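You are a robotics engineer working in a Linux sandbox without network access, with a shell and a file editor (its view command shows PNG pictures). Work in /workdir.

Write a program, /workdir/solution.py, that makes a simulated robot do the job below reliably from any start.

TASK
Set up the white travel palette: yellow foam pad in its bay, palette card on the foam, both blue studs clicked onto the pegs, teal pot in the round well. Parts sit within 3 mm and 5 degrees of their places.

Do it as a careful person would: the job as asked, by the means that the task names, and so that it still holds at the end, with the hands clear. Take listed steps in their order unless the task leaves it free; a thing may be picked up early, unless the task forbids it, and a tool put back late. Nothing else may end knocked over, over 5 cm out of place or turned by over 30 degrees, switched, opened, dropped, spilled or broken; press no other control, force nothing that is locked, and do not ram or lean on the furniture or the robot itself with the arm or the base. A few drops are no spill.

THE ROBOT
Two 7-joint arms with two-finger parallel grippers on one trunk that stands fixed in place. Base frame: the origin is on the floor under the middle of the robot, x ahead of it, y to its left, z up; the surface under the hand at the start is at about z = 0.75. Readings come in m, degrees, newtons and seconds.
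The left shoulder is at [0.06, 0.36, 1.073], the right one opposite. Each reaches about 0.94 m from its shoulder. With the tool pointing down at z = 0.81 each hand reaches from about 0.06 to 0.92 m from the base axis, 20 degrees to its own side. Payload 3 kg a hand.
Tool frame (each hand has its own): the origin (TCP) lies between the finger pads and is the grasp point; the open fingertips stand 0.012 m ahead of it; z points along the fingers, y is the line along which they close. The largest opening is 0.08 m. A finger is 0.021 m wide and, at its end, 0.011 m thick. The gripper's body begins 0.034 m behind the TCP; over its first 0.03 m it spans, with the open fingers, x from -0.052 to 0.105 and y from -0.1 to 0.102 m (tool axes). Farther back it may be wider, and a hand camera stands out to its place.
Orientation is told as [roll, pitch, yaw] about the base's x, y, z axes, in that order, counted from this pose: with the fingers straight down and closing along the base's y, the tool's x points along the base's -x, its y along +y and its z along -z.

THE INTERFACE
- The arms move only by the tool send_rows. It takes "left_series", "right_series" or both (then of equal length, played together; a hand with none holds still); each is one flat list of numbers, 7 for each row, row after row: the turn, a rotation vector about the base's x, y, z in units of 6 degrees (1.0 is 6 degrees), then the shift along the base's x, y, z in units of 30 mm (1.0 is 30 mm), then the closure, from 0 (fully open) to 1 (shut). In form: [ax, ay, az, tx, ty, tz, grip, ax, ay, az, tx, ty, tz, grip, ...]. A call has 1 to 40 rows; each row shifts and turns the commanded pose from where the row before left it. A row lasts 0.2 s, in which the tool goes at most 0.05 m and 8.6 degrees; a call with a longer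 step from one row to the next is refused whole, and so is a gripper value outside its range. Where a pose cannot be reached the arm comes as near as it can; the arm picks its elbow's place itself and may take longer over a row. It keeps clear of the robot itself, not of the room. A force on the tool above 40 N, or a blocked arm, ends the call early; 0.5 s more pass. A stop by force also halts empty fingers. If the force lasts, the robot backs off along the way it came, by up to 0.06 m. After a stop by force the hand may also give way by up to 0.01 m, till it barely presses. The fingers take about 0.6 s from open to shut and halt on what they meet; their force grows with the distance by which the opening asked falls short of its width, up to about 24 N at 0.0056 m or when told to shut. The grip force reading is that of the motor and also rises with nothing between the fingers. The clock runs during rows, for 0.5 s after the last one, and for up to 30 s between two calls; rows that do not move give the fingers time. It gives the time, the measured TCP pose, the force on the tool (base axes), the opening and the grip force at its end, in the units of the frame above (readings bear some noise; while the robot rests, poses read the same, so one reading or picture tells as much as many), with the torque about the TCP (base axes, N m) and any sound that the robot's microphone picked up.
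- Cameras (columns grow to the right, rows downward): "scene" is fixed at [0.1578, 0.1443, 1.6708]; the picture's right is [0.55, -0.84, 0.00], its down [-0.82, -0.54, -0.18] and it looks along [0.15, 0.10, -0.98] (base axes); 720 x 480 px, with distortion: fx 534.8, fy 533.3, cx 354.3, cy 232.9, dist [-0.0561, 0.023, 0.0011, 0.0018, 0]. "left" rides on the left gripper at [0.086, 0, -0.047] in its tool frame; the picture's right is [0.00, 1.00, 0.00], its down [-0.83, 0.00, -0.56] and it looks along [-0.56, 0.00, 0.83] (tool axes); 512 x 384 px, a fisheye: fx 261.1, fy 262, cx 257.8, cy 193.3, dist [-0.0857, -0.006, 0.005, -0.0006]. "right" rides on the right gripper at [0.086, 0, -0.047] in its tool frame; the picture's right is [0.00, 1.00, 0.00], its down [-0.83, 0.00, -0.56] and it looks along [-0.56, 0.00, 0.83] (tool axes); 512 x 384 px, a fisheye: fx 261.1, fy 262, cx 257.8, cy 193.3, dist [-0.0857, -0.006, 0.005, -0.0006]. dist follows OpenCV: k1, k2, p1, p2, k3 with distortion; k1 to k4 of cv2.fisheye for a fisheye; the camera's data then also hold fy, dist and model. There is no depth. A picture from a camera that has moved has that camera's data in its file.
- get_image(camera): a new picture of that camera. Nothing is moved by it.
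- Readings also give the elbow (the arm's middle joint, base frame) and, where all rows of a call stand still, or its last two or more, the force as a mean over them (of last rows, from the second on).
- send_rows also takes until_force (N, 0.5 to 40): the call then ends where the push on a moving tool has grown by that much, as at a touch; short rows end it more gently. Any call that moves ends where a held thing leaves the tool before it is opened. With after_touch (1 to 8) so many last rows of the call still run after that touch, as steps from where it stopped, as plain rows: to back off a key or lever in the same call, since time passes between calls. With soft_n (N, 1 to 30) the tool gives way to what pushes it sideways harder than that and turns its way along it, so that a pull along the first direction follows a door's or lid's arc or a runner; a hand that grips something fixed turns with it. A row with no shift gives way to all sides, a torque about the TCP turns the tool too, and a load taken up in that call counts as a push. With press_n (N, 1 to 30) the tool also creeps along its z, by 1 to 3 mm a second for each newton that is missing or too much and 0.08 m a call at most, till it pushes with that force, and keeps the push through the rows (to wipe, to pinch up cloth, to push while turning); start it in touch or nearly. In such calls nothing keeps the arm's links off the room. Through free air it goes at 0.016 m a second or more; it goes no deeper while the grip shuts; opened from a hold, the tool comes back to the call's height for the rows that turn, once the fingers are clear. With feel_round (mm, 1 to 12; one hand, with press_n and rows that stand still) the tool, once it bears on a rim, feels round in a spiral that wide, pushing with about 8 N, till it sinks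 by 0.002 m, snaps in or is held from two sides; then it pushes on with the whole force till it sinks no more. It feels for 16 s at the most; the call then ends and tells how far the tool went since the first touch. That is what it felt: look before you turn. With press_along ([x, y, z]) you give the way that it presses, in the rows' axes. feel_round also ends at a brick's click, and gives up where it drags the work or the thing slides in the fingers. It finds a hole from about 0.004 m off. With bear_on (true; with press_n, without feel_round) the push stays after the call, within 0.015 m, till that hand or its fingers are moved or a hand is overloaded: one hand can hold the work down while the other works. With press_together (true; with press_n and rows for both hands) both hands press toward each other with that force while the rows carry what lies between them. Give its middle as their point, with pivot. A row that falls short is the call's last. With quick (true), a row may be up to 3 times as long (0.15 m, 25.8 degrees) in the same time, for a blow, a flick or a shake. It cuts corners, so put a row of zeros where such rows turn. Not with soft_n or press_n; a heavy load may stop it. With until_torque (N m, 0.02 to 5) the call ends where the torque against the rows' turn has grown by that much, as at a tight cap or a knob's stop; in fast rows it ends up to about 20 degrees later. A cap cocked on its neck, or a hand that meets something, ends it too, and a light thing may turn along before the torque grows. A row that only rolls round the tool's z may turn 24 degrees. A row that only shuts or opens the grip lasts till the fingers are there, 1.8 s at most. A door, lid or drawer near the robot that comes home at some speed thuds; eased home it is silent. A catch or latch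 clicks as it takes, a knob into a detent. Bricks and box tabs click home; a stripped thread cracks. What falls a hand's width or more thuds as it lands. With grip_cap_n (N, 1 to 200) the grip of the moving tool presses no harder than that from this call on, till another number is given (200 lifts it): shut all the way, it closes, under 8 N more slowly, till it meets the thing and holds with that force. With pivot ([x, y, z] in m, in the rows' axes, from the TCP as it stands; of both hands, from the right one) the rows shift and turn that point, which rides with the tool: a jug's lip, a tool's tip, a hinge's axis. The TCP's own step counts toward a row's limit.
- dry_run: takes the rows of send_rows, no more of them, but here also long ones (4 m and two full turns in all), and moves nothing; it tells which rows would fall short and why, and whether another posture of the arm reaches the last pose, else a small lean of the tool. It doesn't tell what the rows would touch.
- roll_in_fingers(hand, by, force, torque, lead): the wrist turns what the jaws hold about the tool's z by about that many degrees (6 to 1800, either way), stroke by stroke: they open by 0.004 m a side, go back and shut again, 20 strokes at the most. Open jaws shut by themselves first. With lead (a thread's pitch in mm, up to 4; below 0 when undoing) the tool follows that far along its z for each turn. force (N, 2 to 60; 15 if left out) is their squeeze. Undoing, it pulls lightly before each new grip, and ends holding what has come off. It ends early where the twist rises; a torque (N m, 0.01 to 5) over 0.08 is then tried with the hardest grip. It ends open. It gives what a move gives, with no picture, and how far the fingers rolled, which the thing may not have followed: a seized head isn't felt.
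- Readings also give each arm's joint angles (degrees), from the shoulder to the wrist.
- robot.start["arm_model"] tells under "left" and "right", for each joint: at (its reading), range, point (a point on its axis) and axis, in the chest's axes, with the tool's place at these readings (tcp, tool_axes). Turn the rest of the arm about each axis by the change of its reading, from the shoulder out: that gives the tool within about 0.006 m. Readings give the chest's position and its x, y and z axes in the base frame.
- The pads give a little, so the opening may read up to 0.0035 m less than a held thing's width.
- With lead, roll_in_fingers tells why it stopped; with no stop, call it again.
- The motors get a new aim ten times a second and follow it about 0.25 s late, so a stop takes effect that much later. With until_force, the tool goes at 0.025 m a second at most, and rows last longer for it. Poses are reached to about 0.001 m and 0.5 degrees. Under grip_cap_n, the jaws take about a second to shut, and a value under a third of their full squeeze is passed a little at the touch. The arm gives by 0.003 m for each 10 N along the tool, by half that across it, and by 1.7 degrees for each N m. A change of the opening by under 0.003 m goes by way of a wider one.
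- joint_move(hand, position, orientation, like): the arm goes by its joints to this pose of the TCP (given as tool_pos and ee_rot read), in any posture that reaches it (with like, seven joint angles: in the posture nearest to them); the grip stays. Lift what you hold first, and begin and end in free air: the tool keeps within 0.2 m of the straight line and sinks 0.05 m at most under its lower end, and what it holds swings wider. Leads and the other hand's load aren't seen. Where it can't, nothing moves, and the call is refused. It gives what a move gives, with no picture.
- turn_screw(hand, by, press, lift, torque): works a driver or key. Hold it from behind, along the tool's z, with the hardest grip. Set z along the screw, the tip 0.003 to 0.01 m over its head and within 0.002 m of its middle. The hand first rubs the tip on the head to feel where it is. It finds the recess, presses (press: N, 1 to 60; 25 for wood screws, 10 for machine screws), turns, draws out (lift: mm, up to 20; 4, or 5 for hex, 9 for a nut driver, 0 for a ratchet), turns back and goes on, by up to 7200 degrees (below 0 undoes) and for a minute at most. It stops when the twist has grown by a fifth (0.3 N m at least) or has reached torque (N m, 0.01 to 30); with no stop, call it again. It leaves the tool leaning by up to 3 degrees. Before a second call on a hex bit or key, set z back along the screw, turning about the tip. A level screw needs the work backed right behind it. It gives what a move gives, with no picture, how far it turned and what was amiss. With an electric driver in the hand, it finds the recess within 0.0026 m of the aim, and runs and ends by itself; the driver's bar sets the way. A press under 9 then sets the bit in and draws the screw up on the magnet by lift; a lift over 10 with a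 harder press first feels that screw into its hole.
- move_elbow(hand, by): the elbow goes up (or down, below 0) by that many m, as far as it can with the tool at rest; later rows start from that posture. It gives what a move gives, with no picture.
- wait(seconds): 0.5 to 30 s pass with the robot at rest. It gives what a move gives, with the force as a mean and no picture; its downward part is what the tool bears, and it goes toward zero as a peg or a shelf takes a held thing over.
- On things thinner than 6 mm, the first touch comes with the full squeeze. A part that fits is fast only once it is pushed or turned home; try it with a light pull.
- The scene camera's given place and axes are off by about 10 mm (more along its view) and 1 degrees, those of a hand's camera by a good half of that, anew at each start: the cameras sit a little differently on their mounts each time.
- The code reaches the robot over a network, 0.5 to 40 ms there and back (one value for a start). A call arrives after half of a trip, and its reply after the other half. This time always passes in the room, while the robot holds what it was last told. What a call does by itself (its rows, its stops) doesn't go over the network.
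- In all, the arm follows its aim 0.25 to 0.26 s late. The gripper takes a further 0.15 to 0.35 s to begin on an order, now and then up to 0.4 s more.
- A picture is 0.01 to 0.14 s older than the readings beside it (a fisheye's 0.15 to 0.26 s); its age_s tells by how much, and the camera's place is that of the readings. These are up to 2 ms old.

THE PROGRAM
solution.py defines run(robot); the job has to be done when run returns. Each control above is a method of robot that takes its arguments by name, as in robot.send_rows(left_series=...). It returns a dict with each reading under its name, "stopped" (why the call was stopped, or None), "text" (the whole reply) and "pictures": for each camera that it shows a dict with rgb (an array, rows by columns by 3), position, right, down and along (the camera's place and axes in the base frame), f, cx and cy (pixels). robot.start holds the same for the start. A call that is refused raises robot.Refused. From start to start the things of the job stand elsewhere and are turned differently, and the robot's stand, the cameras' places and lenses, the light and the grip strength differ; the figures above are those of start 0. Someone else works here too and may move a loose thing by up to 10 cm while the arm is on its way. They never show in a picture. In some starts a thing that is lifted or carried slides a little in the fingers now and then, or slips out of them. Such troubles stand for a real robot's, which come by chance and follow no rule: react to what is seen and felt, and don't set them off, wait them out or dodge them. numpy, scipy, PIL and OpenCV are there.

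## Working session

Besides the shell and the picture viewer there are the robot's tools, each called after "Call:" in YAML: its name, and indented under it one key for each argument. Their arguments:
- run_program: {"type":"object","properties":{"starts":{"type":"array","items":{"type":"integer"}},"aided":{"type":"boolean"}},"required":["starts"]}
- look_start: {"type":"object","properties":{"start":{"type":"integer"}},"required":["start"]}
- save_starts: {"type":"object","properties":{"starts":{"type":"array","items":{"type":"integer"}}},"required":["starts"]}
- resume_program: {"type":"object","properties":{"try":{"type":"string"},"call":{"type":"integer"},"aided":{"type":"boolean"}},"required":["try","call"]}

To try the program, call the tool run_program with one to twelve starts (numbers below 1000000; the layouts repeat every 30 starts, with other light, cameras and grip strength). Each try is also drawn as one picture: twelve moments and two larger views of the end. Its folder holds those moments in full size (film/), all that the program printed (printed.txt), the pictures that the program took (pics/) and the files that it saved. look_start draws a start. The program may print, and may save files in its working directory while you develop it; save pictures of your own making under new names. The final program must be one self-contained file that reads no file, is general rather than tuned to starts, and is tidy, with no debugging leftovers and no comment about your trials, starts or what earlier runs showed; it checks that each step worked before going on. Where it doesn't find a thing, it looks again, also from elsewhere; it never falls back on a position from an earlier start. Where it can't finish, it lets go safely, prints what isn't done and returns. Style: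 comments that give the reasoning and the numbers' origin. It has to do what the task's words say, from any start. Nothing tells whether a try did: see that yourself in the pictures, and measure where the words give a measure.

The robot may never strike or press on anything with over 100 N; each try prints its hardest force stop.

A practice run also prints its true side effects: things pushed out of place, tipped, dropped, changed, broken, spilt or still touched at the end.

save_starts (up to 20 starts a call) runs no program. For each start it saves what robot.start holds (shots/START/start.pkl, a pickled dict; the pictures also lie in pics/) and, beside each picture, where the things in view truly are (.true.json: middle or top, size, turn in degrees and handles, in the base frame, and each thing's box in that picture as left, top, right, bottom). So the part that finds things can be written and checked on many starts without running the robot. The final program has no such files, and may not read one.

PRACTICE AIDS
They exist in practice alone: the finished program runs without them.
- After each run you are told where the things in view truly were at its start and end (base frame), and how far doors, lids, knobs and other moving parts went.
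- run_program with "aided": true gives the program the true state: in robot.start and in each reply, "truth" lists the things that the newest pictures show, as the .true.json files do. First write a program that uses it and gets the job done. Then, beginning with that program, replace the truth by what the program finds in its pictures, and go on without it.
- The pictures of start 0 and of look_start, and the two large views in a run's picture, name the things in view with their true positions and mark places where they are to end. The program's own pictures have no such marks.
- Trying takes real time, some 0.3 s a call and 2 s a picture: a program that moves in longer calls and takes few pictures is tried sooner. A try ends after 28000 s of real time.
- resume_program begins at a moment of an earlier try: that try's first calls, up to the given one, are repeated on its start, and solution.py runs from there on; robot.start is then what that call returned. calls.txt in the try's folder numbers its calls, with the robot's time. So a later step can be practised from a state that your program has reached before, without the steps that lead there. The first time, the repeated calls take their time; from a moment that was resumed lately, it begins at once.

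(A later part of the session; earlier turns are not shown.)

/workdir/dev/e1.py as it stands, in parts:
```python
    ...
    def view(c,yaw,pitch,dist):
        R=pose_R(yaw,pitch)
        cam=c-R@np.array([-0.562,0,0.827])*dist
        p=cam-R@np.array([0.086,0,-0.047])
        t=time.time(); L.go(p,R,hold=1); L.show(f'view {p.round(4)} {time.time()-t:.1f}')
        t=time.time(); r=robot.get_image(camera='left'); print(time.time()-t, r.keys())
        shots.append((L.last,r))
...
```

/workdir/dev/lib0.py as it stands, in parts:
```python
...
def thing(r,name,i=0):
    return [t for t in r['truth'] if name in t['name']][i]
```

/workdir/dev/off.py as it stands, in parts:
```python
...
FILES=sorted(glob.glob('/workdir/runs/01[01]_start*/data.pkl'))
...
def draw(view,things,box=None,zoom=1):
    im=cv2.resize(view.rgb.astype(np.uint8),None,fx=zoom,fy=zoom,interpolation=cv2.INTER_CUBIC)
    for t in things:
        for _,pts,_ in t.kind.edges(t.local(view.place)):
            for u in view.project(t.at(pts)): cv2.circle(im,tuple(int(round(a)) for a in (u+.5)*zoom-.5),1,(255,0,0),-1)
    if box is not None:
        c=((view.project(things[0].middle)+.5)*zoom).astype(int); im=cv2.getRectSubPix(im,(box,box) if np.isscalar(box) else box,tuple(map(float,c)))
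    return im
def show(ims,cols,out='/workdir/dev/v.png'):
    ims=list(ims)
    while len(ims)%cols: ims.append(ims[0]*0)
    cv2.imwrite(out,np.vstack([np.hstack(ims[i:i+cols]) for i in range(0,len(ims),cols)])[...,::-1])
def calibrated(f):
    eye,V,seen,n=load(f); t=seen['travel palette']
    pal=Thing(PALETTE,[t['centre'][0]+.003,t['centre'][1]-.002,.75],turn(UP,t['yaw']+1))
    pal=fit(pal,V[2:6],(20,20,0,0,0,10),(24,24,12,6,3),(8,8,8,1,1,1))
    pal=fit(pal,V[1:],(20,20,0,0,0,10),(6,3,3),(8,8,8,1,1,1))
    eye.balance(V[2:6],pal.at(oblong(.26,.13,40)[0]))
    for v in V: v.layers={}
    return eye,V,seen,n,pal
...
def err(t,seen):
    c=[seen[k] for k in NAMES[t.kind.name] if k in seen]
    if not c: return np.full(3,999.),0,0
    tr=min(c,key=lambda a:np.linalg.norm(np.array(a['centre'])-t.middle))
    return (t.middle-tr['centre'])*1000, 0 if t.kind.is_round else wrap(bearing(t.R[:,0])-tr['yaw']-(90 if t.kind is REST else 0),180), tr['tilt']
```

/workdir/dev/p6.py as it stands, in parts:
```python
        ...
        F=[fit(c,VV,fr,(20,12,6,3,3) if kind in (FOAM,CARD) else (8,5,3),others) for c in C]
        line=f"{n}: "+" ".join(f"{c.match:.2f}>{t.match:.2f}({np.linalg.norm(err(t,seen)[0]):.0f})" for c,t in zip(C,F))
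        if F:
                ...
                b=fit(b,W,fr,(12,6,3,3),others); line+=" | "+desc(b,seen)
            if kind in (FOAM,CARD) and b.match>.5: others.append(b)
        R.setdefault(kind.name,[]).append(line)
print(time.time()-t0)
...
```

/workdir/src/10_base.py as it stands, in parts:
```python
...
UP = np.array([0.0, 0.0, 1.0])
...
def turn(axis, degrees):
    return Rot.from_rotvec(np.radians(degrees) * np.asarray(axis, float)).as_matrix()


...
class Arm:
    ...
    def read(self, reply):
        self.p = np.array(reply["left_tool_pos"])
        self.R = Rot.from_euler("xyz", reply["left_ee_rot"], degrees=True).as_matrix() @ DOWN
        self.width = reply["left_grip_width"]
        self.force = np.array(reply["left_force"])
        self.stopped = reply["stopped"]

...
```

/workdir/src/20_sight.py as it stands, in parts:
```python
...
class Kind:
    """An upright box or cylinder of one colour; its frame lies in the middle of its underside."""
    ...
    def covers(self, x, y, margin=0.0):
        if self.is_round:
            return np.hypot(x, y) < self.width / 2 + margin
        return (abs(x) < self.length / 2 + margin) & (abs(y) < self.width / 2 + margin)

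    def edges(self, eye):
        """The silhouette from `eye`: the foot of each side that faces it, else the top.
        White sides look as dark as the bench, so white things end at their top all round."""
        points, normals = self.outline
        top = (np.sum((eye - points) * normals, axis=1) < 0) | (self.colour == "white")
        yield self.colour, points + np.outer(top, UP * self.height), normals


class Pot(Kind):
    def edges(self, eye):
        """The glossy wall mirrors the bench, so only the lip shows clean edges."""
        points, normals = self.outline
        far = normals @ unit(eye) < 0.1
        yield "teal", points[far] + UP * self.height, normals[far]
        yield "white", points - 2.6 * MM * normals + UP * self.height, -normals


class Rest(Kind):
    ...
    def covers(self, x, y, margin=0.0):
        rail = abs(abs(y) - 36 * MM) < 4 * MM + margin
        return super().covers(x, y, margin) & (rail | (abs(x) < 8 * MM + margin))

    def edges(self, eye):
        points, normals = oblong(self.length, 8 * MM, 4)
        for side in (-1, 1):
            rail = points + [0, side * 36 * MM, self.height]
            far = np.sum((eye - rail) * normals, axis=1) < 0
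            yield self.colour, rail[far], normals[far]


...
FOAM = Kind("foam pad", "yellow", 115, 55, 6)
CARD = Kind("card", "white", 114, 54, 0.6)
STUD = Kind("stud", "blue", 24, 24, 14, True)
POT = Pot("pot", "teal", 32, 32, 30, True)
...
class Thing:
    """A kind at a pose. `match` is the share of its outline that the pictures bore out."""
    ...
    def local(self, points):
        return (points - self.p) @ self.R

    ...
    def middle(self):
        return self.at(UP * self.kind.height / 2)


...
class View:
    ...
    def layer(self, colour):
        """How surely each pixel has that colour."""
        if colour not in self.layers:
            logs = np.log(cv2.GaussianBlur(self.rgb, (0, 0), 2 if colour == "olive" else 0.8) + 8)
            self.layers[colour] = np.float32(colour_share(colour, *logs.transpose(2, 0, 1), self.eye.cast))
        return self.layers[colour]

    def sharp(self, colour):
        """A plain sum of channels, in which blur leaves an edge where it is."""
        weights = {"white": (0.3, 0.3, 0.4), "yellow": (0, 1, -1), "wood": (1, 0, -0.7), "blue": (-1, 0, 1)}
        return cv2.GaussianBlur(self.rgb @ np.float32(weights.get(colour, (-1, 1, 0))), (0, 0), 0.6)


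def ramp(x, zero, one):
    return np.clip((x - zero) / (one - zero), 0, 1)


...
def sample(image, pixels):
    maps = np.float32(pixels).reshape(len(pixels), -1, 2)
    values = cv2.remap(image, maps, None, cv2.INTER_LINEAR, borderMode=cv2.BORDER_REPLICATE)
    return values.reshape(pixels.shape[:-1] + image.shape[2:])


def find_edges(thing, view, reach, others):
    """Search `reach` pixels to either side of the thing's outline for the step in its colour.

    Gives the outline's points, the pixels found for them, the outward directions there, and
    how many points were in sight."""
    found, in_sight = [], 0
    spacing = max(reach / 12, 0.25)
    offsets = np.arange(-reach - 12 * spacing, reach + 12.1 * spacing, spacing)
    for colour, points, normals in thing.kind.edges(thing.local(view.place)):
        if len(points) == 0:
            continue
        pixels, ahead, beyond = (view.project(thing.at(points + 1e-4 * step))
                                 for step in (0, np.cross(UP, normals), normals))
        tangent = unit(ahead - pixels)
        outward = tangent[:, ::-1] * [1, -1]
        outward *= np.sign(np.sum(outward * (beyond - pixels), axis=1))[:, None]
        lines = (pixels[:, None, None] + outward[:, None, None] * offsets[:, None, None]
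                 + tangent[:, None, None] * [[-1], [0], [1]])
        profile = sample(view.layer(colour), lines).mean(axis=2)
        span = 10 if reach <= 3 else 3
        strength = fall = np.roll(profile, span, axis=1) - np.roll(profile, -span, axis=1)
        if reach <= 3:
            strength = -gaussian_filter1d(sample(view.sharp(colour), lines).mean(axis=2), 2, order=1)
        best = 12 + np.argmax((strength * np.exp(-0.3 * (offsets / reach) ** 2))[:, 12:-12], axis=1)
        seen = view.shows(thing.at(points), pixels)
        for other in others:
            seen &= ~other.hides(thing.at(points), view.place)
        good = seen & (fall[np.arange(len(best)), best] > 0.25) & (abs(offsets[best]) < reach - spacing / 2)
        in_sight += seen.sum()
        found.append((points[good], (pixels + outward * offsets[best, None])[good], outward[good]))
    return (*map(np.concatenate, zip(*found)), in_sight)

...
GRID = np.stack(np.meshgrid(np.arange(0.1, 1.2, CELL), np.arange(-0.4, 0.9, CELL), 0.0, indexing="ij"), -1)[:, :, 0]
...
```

```bash
cd /workdir && sed -i 's/,(8,8,8,1,1,1))/,mount_freedom=(8,8,8,1,1,1))/' dev/off.py && python3 dev/p6.py
```

```text
7.862713813781738
foam pad
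0: 0.82>0.88(1) 0.52>0.88(1) 0.51>0.87(1) 0.32>0.00(446) | 0.88[-0.7 -0.2  0.9] y0.0 t17.5/18 | 0.93[-0.4 -0.2  1. ] y-0.1 t18.0/18
1: 0.83>0.81(1) 0.44>0.80(1) 0.44>0.47(14) 0.25>0.00(836) | 0.81[-0.1  0.5  0.1] y-0.2 t16.1/16 | 0.98[-0.6 -0.4  0.3] y-0.3 t16.3/16
29: 0.67>0.80(1) 0.41>0.21(47) 0.39>0.37(37) 0.39>0.34(43) | 0.80[ 0.  -0.   1.2] y0.4 t9.9/9 | 0.94[ 0.6 -0.5  0.5] y0.4 t9.6/9
32: 0.50>0.86(1) 0.40>0.34(42) 0.40>0.28(43) 0.39>0.32(44) | 0.86[0.2 0.1 0.6] y0.1 t0.4/0 | 0.83[-0.2 -0.  -0.3] y0.1 t0.1/0
33: 0.66>0.64(1) 0.37>0.64(1) 0.33>0.31(27) | 0.64[-0.4 -0.2  1.3] y-0.3 t6.0/7 | 0.81[-0.5  0.  -0. ] y0.3 t8.2/7
36: 0.91>0.86(1) 0.47>0.87(1) 0.47>0.87(1) 0.25>0.00(489) | 0.87[-0.  -0.9  1. ] y0.3 t1.7/0 | 1.00[-0.4 -0.1  0.2] y0.1 t0.7/0
37: 0.53>0.80(1) 0.47>0.26(43) 0.35>0.30(42) 0.32>0.62(1) | 0.80[-0.5 -0.1  1. ] y-0.1 t0.5/1 | 0.90[-0.6 -0.1  0.6] y-0.3 t0.7/1
39: 0.53>0.81(2) 0.38>0.81(2) 0.25>0.00(869) | 0.81[-0.   1.2  1. ] y-0.1 t4.7/1 | 0.64[0.1 0.7 0.2] y-0.3 t2.1/1
42: 0.62>0.65(2) 0.34>0.65(2) 0.33>0.32(42) 0.29>0.22(41) | 0.65[ 0.8 -0.7  1.3] y-0.6 t7.1/11 | 0.80[ 0.  -0.3 -0.2] y-0.4 t12.1/11
43: 0.76>0.84(1) 0.48>0.84(1) 0.47>0.84(1) 0.25>0.00(546) | 0.84[-0.1 -0.   0.8] y-0.2 t17.8/17 | 0.93[-0.2 -0.4  0.2] y-0.1 t17.6/17
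45: 0.64>0.77(1) 0.43>0.77(1) 0.42>0.26(42) 0.26>0.00(590) | 0.77[ 0.7 -0.1  0.5] y0.0 t2.7/0 | 0.93[-0.1 -0.1 -0.2] y0.0 t1.8/0
52: 0.56>0.75(1) 0.43>0.26(49) 0.38>0.27(51) 0.29>0.24(42) | 0.75[-0.9 -0.2  0.6] y0.1 t15.7/18 | 0.88[-0.7 -0.5  1.6] y0.2 t18.0/18
54: 0.52>0.58(2) 0.42>0.49(5) 0.25>0.28(42) | 0.58[ 0.1 -0.3  1.8] y-0.6 t7.4/12 | 0.73[-0.3  0.   0.4] y-0.2 t12.7/12
56: 0.71>0.72(1) 0.47>0.72(1) 0.40>0.73(1) 0.25>0.00(819) | 0.73[-1.  -0.   0.6] y0.1 t28.6/29 | 0.95[-0.6  0.1  0.8] y-0.3 t29.8/29
57: 0.84>0.90(1) 0.51>0.90(1) 0.51>0.90(1) 0.26>0.00(227) | 0.90[-0.6  0.8  0.5] y-0.2 t16.6/16 | 0.99[-0.1  0.2  0.4] y-0.2 t17.0/16
card
0: 0.87>1.00(0) 0.50>0.20(418) 0.43>1.00(0) 0.43>1.00(0) | 1.00[-0.1  0.1  0.1] y-0.3 t0.3/0 | 0.97[0.1 0.1 1.5] y-0.3 t0.4/0
1: 0.54>0.95(1) 0.48>0.84(102) 0.43>0.39(224) 0.41>0.37(56) | 0.95[-0.3  0.8  0.2] y0.6 t16.2/17 | 1.00[-0.2  0.1  0.4] y0.4 t17.5/17
29: 0.80>0.99(1) 0.62>0.73(248) 0.58>0.35(310) 0.51>0.42(297) | 0.99[ 0.6  0.2 -0.3] y0.1 t7.9/8 | 1.00[ 0.2 -0.2  1. ] y0.0 t8.6/8
32: 0.72>0.99(1) 0.68>0.84(122) 0.55>0.45(404) 0.46>0.40(379) | 0.99[ 0.1 -0.   0.6] y0.1 t0.4/0 | 0.99[ 0.  -0.2  1. ] y0.0 t0.4/0
33: 0.69>0.99(0) 0.56>0.62(41) 0.54>0.44(553) 0.53>0.27(258) | 0.99[-0.   0.3  0. ] y0.1 t7.0/7 | 1.00[-0.1  0.2  0.6] y0.1 t7.1/7
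36: 0.53>0.43(547) 0.51>0.60(465) 0.47>0.50(474) 0.45>0.28(198) | 0.60[-267.7  380.3  -11.2] y71.9 t0.3/0 | 0.00[-267.7  380.3  -11.2] y71.9 t0.3/0
37: 0.78>0.99(1) 0.52>0.46(279) 0.52>0.47(297) 0.50>0.35(205) | 0.99[-0.  -0.6  0.9] y0.2 t14.1/15 | 1.00[ 0.6 -0.6  1.4] y-0.0 t14.1/15
39: 0.73>0.96(1) 0.72>0.54(102) 0.52>0.60(43) 0.51>0.45(408) | 0.96[0.2 0.7 0.4] y0.1 t1.4/1 | 0.99[0.4 0.2 0.5] y-0.0 t1.4/1
42: 0.66>0.97(1) 0.55>0.42(521) 0.53>0.48(467) 0.52>0.70(42) | 0.97[0.3 0.1 0.6] y-0.2 t11.0/11 | 1.00[0.4 0.2 0.1] y-0.2 t10.7/11
43: 0.83>1.00(1) 0.76>0.87(152) 0.56>0.41(602) 0.50>0.40(531) | 1.00[-0.1  0.   0.7] y0.4 t19.0/20 | 1.00[-0.5 -0.3  0.2] y0.3 t19.5/20
45: 0.54>1.00(1) 0.54>0.58(350) 0.53>0.45(409) 0.52>0.17(137) | 1.00[-0.5  0.1  0.3] y0.2 t0.1/0 | 1.00[-0.4  0.3  1.3] y0.1 t0.2/0
52: 0.68>1.00(1) 0.62>0.28(88) 0.57>0.45(300) 0.48>1.00(1) | 1.00[0.1 0.6 0.3] y0.6 t16.1/17 | 0.98[0.3 0.5 1.8] y0.6 t16.2/17
54: 0.61>0.97(1) 0.55>0.41(484) 0.49>0.52(445) 0.47>0.52(438) | 0.97[0.1 0.4 0.7] y0.5 t11.8/12 | 0.97[-0.3  0.1  0.6] y0.6 t10.5/12
56: 0.80>1.00(1) 0.53>1.00(1) 0.53>0.47(375) 0.52>0.59(510) | 1.00[ 0.8 -0.2  0.2] y0.1 t7.9/8 | 1.00[ 0.6 -0.3  0. ] y0.2 t7.6/8
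57: 0.84>1.00(1) 0.56>0.51(487) 0.55>0.42(447) 0.55>0.74(240) | 1.00[0.4 0.3 0.4] y-0.1 t7.6/8 | 1.00[0.2 0.1 1.3] y-0.1 t7.8/8
stud
0: 0.86>0.93(0) 0.78>0.92(1) 0.31>0.92(1) 0.26>0.00(357) | 0.93[ 0.1 -0.3  0.4] y0.0 t0.0/0 | 0.94[0.9 0.1 0.5] y0.0 t0.0/0
1: 0.77>0.93(0) 0.77>0.92(1) 0.37>0.92(1) 0.29>0.00(312) | 0.93[-0.4  0.1  0. ] y0.0 t0.0/0 | 0.89[ 0.1  0.  -0. ] y0.0 t0.0/0
29: 0.78>0.88(1) 0.27>0.00(340) 0.25>0.00(363) | 0.88[-1.   0.2  0.2] y0.0 t0.0/0 | 0.71[-0.7 -0.1 -0.6] y0.0 t0.0/0
32: 0.78>0.91(1) 0.42>0.54(1) 0.31>0.90(1) 0.28>0.00(337) | 0.91[-0.2 -0.2  0.4] y0.0 t0.0/0 | 0.99[-0.  -0.3 -1. ] y0.0 t0.0/0
33: 0.84>0.95(1) 0.72>0.95(1) 0.47>0.95(1) 0.28>0.00(457) | 0.95[-0.5  0.2  0.1] y0.0 t0.0/0 | 1.00[-0.4  0.  -1. ] y0.0 t0.0/0
36: 0.82>0.96(0) 0.74>0.93(0) 0.38>0.93(0) 0.28>0.00(399) | 0.96[-0.3  0.2  0.2] y0.0 t0.0/0 | 0.96[-0.5  0.5 -1.4] y0.0 t0.0/0
37: 0.80>0.96(1) 0.78>0.90(68) 0.38>0.90(68) 0.29>0.00(241) | 0.96[-0.4 -0.4  0.4] y0.0 t0.0/0 | 0.90[-0.2 -0.  -0.9] y0.0 t0.0/0
39: 0.82>0.90(1) 0.75>0.96(1) 0.35>0.96(1) 0.29>0.00(423) | 0.96[-0.6  0.1  0.9] y0.0 t0.0/0 | 0.93[-0.3  0.3  0.4] y0.0 t0.0/0
42: 0.85>0.96(1) 0.80>0.90(1) 0.28>0.00(437) 0.28>0.00(433) | 0.96[-0.7 -0.2  0. ] y0.0 t0.0/0 | 0.90[-0.7 -0.1 -1.3] y0.0 t0.0/0
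43: 0.87>0.94(0) 0.73>0.86(1) 0.28>0.00(227) 0.27>0.00(413) | 0.94[ 0.3 -0.1  0.1] y0.0 t0.0/0 | 0.97[ 0.1 -0.1 -0.9] y0.0 t0.0/0
45: 0.79>0.94(1) 0.75>0.90(1) 0.36>0.90(1) 0.28>0.00(379) | 0.94[-1.2  0.4  0.6] y0.0 t0.0/0 | 0.91[-0.8  0.1 -1.6] y0.0 t0.0/0
52: 0.75>0.93(1) 0.72>0.94(1) 0.40>0.95(1) 0.30>0.94(1) | 0.95[0.8 0.4 0.1] y0.0 t0.0/0 | 0.94[ 0.3  1.  -0.2] y0.0 t0.0/0
54: 0.79>0.96(1) 0.77>0.96(0) 0.32>0.96(0) 0.28>0.00(457) | 0.96[-0.2 -0.7  0.1] y0.0 t0.0/0 | 0.86[-0.6 -0.8 -1.3] y0.0 t0.0/0
56: 0.81>0.98(1) 0.73>1.00(1) 0.39>0.99(1) 0.28>0.00(462) | 1.00[-0.3 -0.2  1.1] y0.0 t0.0/0 | 0.86[-0.1 -0.5 -0.6] y0.0 t0.0/0
57: 0.83>0.97(0) 0.80>0.88(1) 0.31>0.88(1) 0.29>0.00(218) | 0.97[-0.1 -0.1 -0.3] y0.0 t0.0/0 | 0.91[-0.2 -0.6 -1.1] y0.0 t0.0/0
pot
0: 0.88>0.84(1) 0.29>0.08(310) | 0.84[-0.4  0.7  0.5] y0.0 t0.0/6 | 0.81[-0.5  1.   0.8] y0.0 t0.0/6
1: 0.87>0.95(0) 0.26>0.00(242) 0.26>0.16(637) 0.26>0.12(667) | 0.95[ 0.4 -0.   0.2] y0.0 t0.0/0 | 0.92[0.5 0.1 0.3] y0.0 t0.0/0
29: 0.91>0.95(0) | 0.95[ 0.1 -0.3 -0. ] y0.0 t0.0/0 | 0.94[-0.  -0.6  0. ] y0.0 t0.0/0
32: 0.80>0.92(0) 0.41>0.12(202) 0.31>0.17(239) 0.25>0.00(284) | 0.92[-0.   0.2 -0.2] y0.0 t0.0/0 | 0.91[-0.2  0.4 -0.1] y0.0 t0.0/0
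33: 0.77>0.93(1) 0.25>0.13(469) | 0.93[-0.3 -0.5  0.2] y0.0 t0.0/0 | 0.95[-0.4 -0.6 -0.1] y0.0 t0.0/0
36: 0.75>0.97(0) 0.33>0.18(20) 0.26>0.11(465) 0.26>0.20(408) | 0.97[-0.2  0.2  0.3] y0.0 t0.0/0 | 0.95[-0.1  0.2  0.3] y0.0 t0.0/0
37: 0.90>0.95(0) 0.28>0.00(346) | 0.95[ 0.  -0.3  0.2] y0.0 t0.0/0 | 0.91[0.1 0.  0.4] y0.0 t0.0/0
39: 0.86>0.94(0) 0.25>0.15(411) | 0.94[ 0.1  0.1 -0. ] y0.0 t0.0/0 | 0.96[ 0.  -0.5  0.1] y0.0 t0.0/0
42: 0.79>1.00(1) | 1.00[-0.4 -0.3  0.1] y0.0 t0.0/0 | 0.95[-0.3 -0.2 -0.3] y0.0 t0.0/0
43: 0.85>0.99(0) 0.26>0.25(721) 0.25>0.14(728) | 0.99[-0.1  0.2 -0.1] y0.0 t0.0/0 | 0.92[ 0.2  0.1 -0.1] y0.0 t0.0/0
45: 0.86>0.97(0) | 0.97[0.2 0.1 0.2] y0.0 t0.0/0 | 0.84[ 0.4  0.2 -0.2] y0.0 t0.0/0
52: 0.81>0.92(1) 0.31>0.09(86) 0.30>0.12(137) 0.26>0.13(561) | 0.92[ 1.  -0.1 -0.1] y0.0 t0.0/0 | 0.87[ 0.3 -0.1  0.7] y0.0 t0.0/0
54: 0.88>0.96(0) 0.25>0.09(432) | 0.96[0.3 0.1 0. ] y0.0 t0.0/0 | 0.95[ 0.2  0.1 -0. ] y0.0 t0.0/0
56: 0.79>0.92(0) 0.27>0.10(233) | 0.92[-0.1  0.2  0. ] y0.0 t0.0/0 | 0.94[-0.4  0.6  0.3] y0.0 t0.0/0
57: 0.81>0.94(1) 0.25>0.12(289) | 0.94[-0.  -0.5  0.1] y0.0 t0.0/0 | 0.96[ 0.1 -0.3  0.3] y0.0 t0.0/0
pad rest
0: 0.52>0.77(1) 0.29>0.17(45) 0.27>0.12(52) 0.27>0.19(43) | 0.77[-0.2  0.5  0. ] y0.1 t0.0/0
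1: 0.47>0.85(1) 0.31>0.02(91) 0.29>0.17(37) 0.28>0.11(393) | 0.85[-0.4  0.9  0. ] y0.1 t0.0/0
29: 0.50>0.84(1) 0.32>0.16(39) 0.32>0.04(452) 0.32>0.04(383) | 0.84[0.1 0.7 0. ] y0.1 t0.0/0
32: 0.46>0.73(0) 0.27>0.11(37) 0.27>0.20(43) 0.27>0.14(54) | 0.73[0.  0.5 0. ] y-0.0 t0.0/0
33: 0.54>0.89(0) 0.29>0.19(42) 0.28>0.18(42) 0.27>0.11(51) | 0.89[0.1 0.2 0. ] y-0.0 t0.0/0
36: 0.53>0.91(0) 0.30>0.21(41) 0.27>0.21(42) 0.26>0.08(177) | 0.91[0. 0. 0.] y0.0 t0.0/0
37: 0.36>0.94(0) 0.31>0.19(693) 0.31>0.11(51) 0.30>0.12(194) | 0.94[ 0.2 -0.3  0. ] y0.3 t0.0/0
39: 0.45>0.71(1) 0.28>0.12(45) 0.26>0.02(373) 0.26>0.05(456) | 0.71[0.8 0.2 0. ] y0.6 t0.0/0
42: 0.51>0.92(0) 0.29>0.19(42) 0.26>0.19(42) | 0.92[-0.   0.2  0. ] y-0.1 t0.0/0
43: 0.50>0.85(0) 0.28>0.14(41) | 0.85[0.2 0.3 0. ] y-0.0 t0.0/0
45: 0.50>0.85(0) 0.28>0.11(434) 0.27>0.20(42) | 0.85[-0.1  0.4  0. ] y0.2 t0.0/0
52: 0.49>0.90(0) 0.26>0.11(62) | 0.90[ 0. -0.  0.] y0.4 t0.0/0
54: 0.51>0.90(0) 0.30>0.20(41) 0.27>0.21(42) | 0.90[0.2 0.1 0. ] y0.0 t0.0/0
56: 0.47>0.66(1) 0.30>0.10(430) 0.29>0.24(71) 0.27>0.02(202) | 0.66[0.  0.7 0. ] y0.1 t0.0/0
57: 0.53>0.83(0) 0.27>0.00(361) | 0.83[0.1 0.4 0. ] y0.0 t0.0/0
```

```bash
cd /workdir && cat > dev/p7.py <<'E'
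exec(open('/workdir/dev/off.py').read())
ims=[]
SH=(15,15,10,15,12,15)
for f in [FILES[i] for i in (7,12,4)]:
    eye,V,seen,n,pal=calibrated(f); t=seen['yellow foam pad']
    b=Thing(FOAM,np.array(t['centre'])-[0,0,.003],turn(UP,t['yaw']))
    W=V[9:12]; b=fit(b,W,SH)
    ims+=[draw(v,[b],(640,480),2.5) for v in W]
show(ims,3)
E
python3 dev/p7.py
```

```text
(no output)
```

View /workdir/dev/v.png

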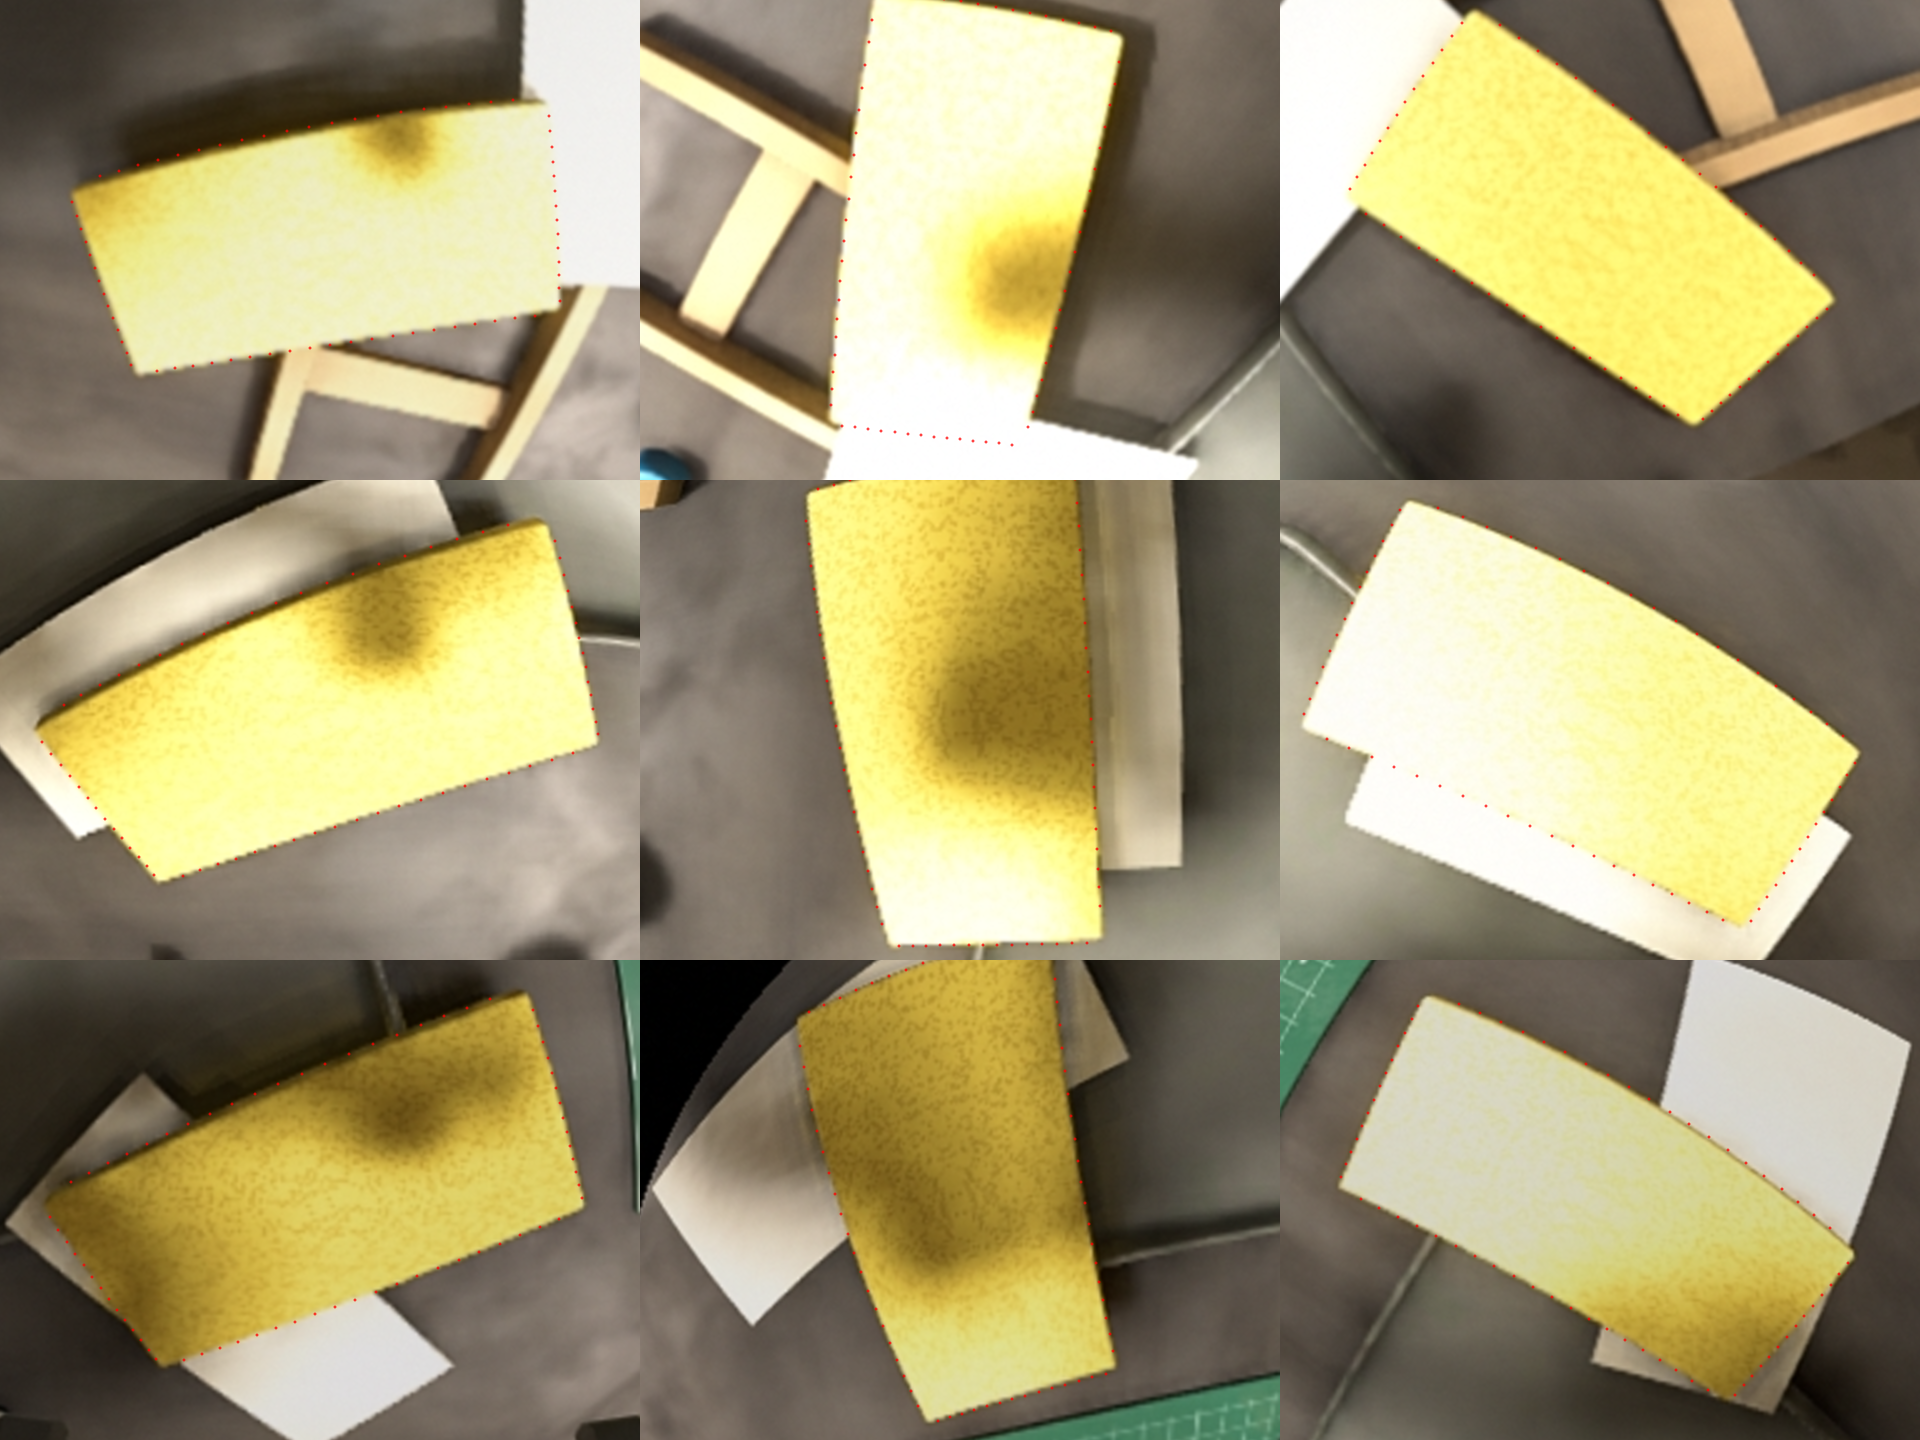

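```bash
cd /workdir && python3 - <<'E'
s=open('src/20_sight.py').read()
s=s.replace('''        """The silhouette from `eye`: the foot of each side that faces it, else the top.
        White sides look as dark as the bench, so white things end at their top all round."""
        points, normals = self.outline
        top = (np.sum((eye - points) * normals, axis=1) < 0) | (self.colour == "white")
        yield self.colour, points + np.outer(top, UP * self.height), normals

''','''        """Colours that end at an edge, its points and its normals, as seen from `eye`.
        Under the lamp a box's sides look as dark as the bench, so it ends at its top."""
        points, normals = self.outline
        yield (self.colour, "white"), points + UP * self.height, normals


class Stud(Kind):
    def edges(self, eye):
        """Its side is blue too, so it ends at its foot where that faces the eye."""
        points, normals = self.outline
        far = np.sum((eye - points) * normals, axis=1) < 0
        yield ("blue",), points + np.outer(far, UP * self.height), normals

''')
s=s.replace('yield "teal", points[far]','yield ("teal",), points[far]').replace('yield "white", points - 2.6','yield ("white",), points - 2.6').replace('yield self.colour, rail[far]','yield ("wood",), rail[far]')
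s=s.replace('STUD = Kind(','STUD = Stud(')
a=s.index("    def sharp(self"); b=s.index("def ramp(")
s=s[:a].rstrip()+"\n\n\n"+s[b:]
s=s.replace("for colour, points, normals in thing.kind.edges","for colours, points, normals in thing.kind.edges")
a=s.index("        profile = sample(view.layer(colour), lines)"); b=s.index("        best = 12 +")
s=s[:a]+'''        profiles = np.array([sample(view.layer(c), lines).mean(axis=2) for c in colours[:1 if reach > 6 else 2]])
        span = 10 if reach <= 3 else 3
        strength = fall = np.max(np.roll(profiles, span, axis=2) - np.roll(profiles, -span, axis=2), axis=0)
        if reach <= 3:
            # At the last, the raw channels place the edge: blur leaves their steepest point where it is.
            rise = gaussian_filter1d(sample(view.rgb, lines).mean(axis=2), 3, axis=1, order=1)
            strength = np.linalg.norm(rise, axis=2) * ramp(fall, 0, 0.25)
'''+s[b:]
s=s.replace("best = 12 + np.argmax((strength * np.exp(-0.3 * (offsets / reach) ** 2))[:, 12:-12], axis=1)","best = 12 + np.argmax((strength * np.exp(-0.2 * (offsets / reach) ** 2))[:, 12:-12], axis=1)")
open('src/20_sight.py','w').write(s)
s=open('dev/p6.py').read()
s=s.replace('''        line=f"{n}: "+" ".join(f"{c.match:.2f}>{t.match:.2f}({np.linalg.norm(err(t,seen)[0]):.0f})" for c,t in zip(C,F))''','''        line=f"{n}: "+"false %.2f"%max([0]+[t.match for t in F if np.linalg.norm(err(t,seen)[0])>10])''')
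s=s.replace("if kind in (FOAM,CARD) and b.match>.5: others.append(b)","""if kind in (FOAM,CARD) and b.match>.5:
                others.append(b); l=b.local(GRID+b.middle[2]*UP); P['white'][FOAM.covers(l[...,0],l[...,1],.003)]=np.nan""")
open('dev/p6.py','w').write(s)
E
python3 dev/p6.py | head -66
```

```text
6.711128234863281
foam pad
0: false 0.17 | 0.89[-1.2 -1.  -2.1] y-0.4 t13.4/18 | 0.94[-0.4 -0.6  0.1] y-0.1 t16.6/18
1: false 0.15 | 0.93[-0.9 -0.3 -2.2] y-0.1 t11.1/16 | 0.97[-0.7 -0.9 -1.3] y-0.2 t14.1/16
29: false 0.42 | 0.98[ 0.2  0.  -0.9] y0.4 t8.7/9 | 1.00[ 0.6 -0.6  0.2] y0.5 t9.5/9
32: false 0.38 | 0.95[-0.3  0.2 -1.7] y0.1 t2.4/0 | 1.00[-0.4 -0.3 -1.1] y0.1 t0.8/0
33: false 0.45 | 0.78[-0.5  0.2 -0.5] y0.8 t8.5/7 | 0.97[-0.5  0.3 -0.9] y0.5 t7.8/7
36: false 0.09 | 0.92[-0.5 -0.9 -0.4] y-0.0 t0.3/0 | 0.94[-0.4 -0.3 -0.7] y0.2 t0.6/0
37: false 0.28 | 0.93[-0.8 -0.3 -0.1] y-0.1 t1.2/1 | 1.00[-0.5 -0.2  0.1] y-0.1 t0.6/1
39: false 0.00 | 0.89[ 0.2 -0.4 -1.3] y0.0 t0.7/1 | 0.90[-0.   0.2 -0.4] y-0.1 t1.1/1
42: false 0.39 | 0.94[ 0.3 -0.6 -0.3] y-0.3 t10.8/11 | 0.93[ 0.3 -0.4 -0.7] y-0.4 t11.1/11
43: false 0.02 | 0.91[-0.8  0.3 -1.2] y-0.3 t13.2/17 | 0.98[-1.1 -0.1 -1. ] y-0.2 t14.8/17
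45: false 0.20 | 0.88[ 0.2  0.1 -0.6] y-0.4 t0.3/0 | 0.95[-0.  -0.2 -1.1] y-0.2 t0.5/0
52: false 0.33 | 0.96[-0.7  0.2 -0.5] y0.3 t17.1/18 | 0.96[-0.4 -0.1  0.7] y0.3 t17.1/18
54: false 0.49 | 0.75[ 0.5  0.6 -0.3] y-0.1 t11.1/12 | 0.94[ 0.1  0.4 -0. ] y-0.1 t11.8/12
56: false 0.30 | 0.93[ 0.2 -0.8 -1.9] y-0.5 t25.7/29 | 0.83[ 0.4 -0.6 -0.7] y-0.2 t26.3/29
57: false 0.16 | 0.92[-1.2  0.  -2.2] y-0.4 t12.8/16 | 0.93[-0.3 -0.6 -1.5] y-0.1 t13.2/16
card
0: false 0.18 | 1.00[-0.1  0.1  0.1] y-0.3 t0.3/0 | 0.97[0.1 0.1 1.5] y-0.2 t0.4/0
1: false 0.40 | 0.96[-0.4  0.8  0.3] y0.6 t16.2/17 | 1.00[-0.2  0.1  0.5] y0.4 t17.5/17
29: false 0.41 | 0.99[ 0.6  0.2 -0.3] y0.1 t7.9/8 | 1.00[ 0.2 -0.2  1.1] y0.0 t8.7/8
32: false 0.45 | 0.98[ 0.1 -0.   0.6] y0.0 t0.4/0 | 0.99[ 0.  -0.2  1. ] y0.0 t0.4/0
33: false 0.46 | 1.00[-0.   0.3  0.1] y0.1 t7.1/7 | 1.00[-0.1  0.2  0.6] y0.1 t7.1/7
36: false 0.57 | 0.57[-267.3  380.1  -11. ] y71.2 t1.3/0 | 0.00[-267.3  380.1  -11. ] y71.2 t1.3/0
37: false 0.49 | 0.99[-0.  -0.6  0.8] y0.2 t14.1/15 | 1.00[ 0.6 -0.6  1.4] y-0.0 t14.1/15
39: false 0.46 | 0.99[0.2 0.7 0.4] y0.0 t1.4/1 | 0.98[0.4 0.2 0.5] y0.0 t1.4/1
42: false 0.51 | 0.97[0.3 0.1 0.6] y-0.2 t11.0/11 | 1.00[0.4 0.2 0.1] y-0.2 t10.7/11
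43: false 0.45 | 1.00[-0.1  0.   0.7] y0.4 t19.1/20 | 1.00[-0.5 -0.3  0.2] y0.3 t19.5/20
45: false 0.56 | 0.56[-271.2  218.5  -24.8] y-59.6 t1.4/0 | 0.39[-271.   219.2  -24.4] y-59.4 t0.9/0
52: false 0.44 | 1.00[0.1 0.6 0.3] y0.6 t16.2/17 | 0.98[0.3 0.5 1.7] y0.6 t16.1/17
54: false 0.51 | 0.97[0.  0.4 0.6] y0.5 t11.8/12 | 0.97[-0.3  0.1  0.6] y0.6 t10.4/12
56: false 0.55 | 1.00[ 0.8 -0.2  0.2] y0.1 t7.9/8 | 1.00[ 0.6 -0.3  0. ] y0.2 t7.6/8
57: false 0.51 | 1.00[0.4 0.3 0.4] y-0.1 t7.6/8 | 1.00[0.2 0.  1.3] y-0.1 t7.8/8
stud
0: false 0.00 | 0.81[ 0.2 -0.2  0.1] y0.0 t0.0/0 | 0.85[ 0.6  0.1 -0.2] y0.0 t0.0/0
1: false 0.00 | 0.87[-0.3  0.7 -0.7] y0.0 t0.0/0 | 0.86[ 0.3 -0.  -0.5] y0.0 t0.0/0
29: false 0.00 | 0.78[-0.7  0.7 -0.4] y0.0 t0.0/0 | 0.74[-0.5  0.  -0.7] y0.0 t0.0/0
32: false 0.00 | 0.85[ 0.2 -0.3 -0. ] y0.0 t0.0/0 | 0.94[-0.1 -0.3 -1. ] y0.0 t0.0/0
33: false 0.00 | 0.89[-0.2  0.4 -0.4] y0.0 t0.0/0 | 0.97[-0.3  0.2 -1.2] y0.0 t0.0/0
36: false 0.00 | 0.95[-0.1  0.4 -0.1] y0.0 t0.0/0 | 0.94[-0.   0.1 -0.9] y0.0 t0.0/0
37: false 0.82 | 0.91[-0.2 -0.  -0.4] y0.0 t0.0/0 | 0.90[-0.3  0.1 -0.9] y0.0 t0.0/0
39: false 0.00 | 0.89[-0.2  0.4  0.3] y0.0 t0.0/0 | 0.89[-0.1  0.3  0. ] y0.0 t0.0/0
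42: false 0.00 | 0.91[-0.5  0.2 -0.5] y0.0 t0.0/0 | 0.81[-0.7 -0.2 -1.4] y0.0 t0.0/0
43: false 0.00 | 0.86[ 0.5  0.1 -0.1] y0.0 t0.0/0 | 0.93[ 0.3 -0.  -0.8] y0.0 t0.0/0
45: false 0.00 | 0.91[-0.7  0.6 -0.2] y0.0 t0.0/0 | 0.91[-0.7  0.3 -1.6] y0.0 t0.0/0
52: false 0.00 | 0.86[ 1.2  0.5 -0.1] y0.0 t0.0/0 | 0.93[ 0.2  1.  -0.7] y0.0 t0.0/0
54: false 0.00 | 0.92[ 0.2 -0.5 -0.4] y0.0 t0.0/0 | 0.91[-0.4 -0.6 -1.1] y0.0 t0.0/0
56: false 0.00 | 0.91[-0.4 -0.1 -0.1] y0.0 t0.0/0 | 0.90[-0.2 -0.3 -1. ] y0.0 t0.0/0
57: false 0.00 | 0.90[-0.   0.2 -0.7] y0.0 t0.0/0 | 0.97[-0.1 -0.4 -1.2] y0.0 t0.0/0
pot
0: false 0.08 | 0.62[ 0.2  0.7 -0.8] y0.0 t0.0/6 | 0.71[-0.5  1.   0.6] y0.0 t0.0/6
1: false 0.16 | 0.61[ 0.7  0.  -0.4] y0.0 t0.0/0 | 0.78[ 0.5  0.2 -0.1] y0.0 t0.0/0
29: false 0.00 | 0.62[ 0.5 -0.3 -0.5] y0.0 t0.0/0 | 0.88[-0.  -0.6 -0. ] y0.0 t0.0/0
32: false 0.20 | 0.65[-0.   0.3 -0.2] y0.0 t0.0/0 | 0.83[-0.2  0.4 -0.2] y0.0 t0.0/0
33: false 0.13 | 0.65[-0.2 -0.6 -0.2] y0.0 t0.0/0 | 0.87[-0.4 -0.6 -0.2] y0.0 t0.0/0
36: false 0.21 | 0.67[-0.2  0.3  0. ] y0.0 t0.0/0 | 0.84[-0.1  0.3  0.2] y0.0 t0.0/0
37: false 0.00 | 0.70[ 0.  -0.3  0.1] y0.0 t0.0/0 | 0.79[0.1 0.  0.3] y0.0 t0.0/0
39: false 0.15 | 0.64[ 0.3  0.1 -0.3] y0.0 t0.0/0 | 0.85[-0.  -0.5  0. ] y0.0 t0.0/0
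42: false 0.00 | 0.71[-0.3 -0.4 -0.2] y0.0 t0.0/0 | 0.87[-0.3 -0.2 -0.4] y0.0 t0.0/0
43: false 0.25 | 0.76[-0.1  0.2 -0. ] y0.0 t0.0/0 | 0.83[ 0.2  0.1 -0.2] y0.0 t0.0/0
45: false 0.00 | 0.71[ 0.4  0.1 -0.5] y0.0 t0.0/0 | 0.75[ 0.3  0.1 -0.3] y0.0 t0.0/0
52: false 0.16 | 0.60[ 1.4 -0.1 -0.6] y0.0 t0.0/0 | 0.69[ 0.5 -0.3  0. ] y0.0 t0.0/0
54: false 0.00 | 0.66[ 0.4  0.2 -0.3] y0.0 t0.0/0 | 0.84[ 0.3  0.2 -0.1] y0.0 t0.0/0
56: false 0.15 | 0.63[-0.2  0.2 -0.4] y0.0 t0.0/0 | 0.85[-0.4  0.7  0.2] y0.0 t0.0/0
57: false 0.12 | 0.69[-0.  -0.5 -0.1] y0.0 t0.0/0 | 0.90[ 0.1 -0.3  0.2] y0.0 t0.0/0
pad rest
```

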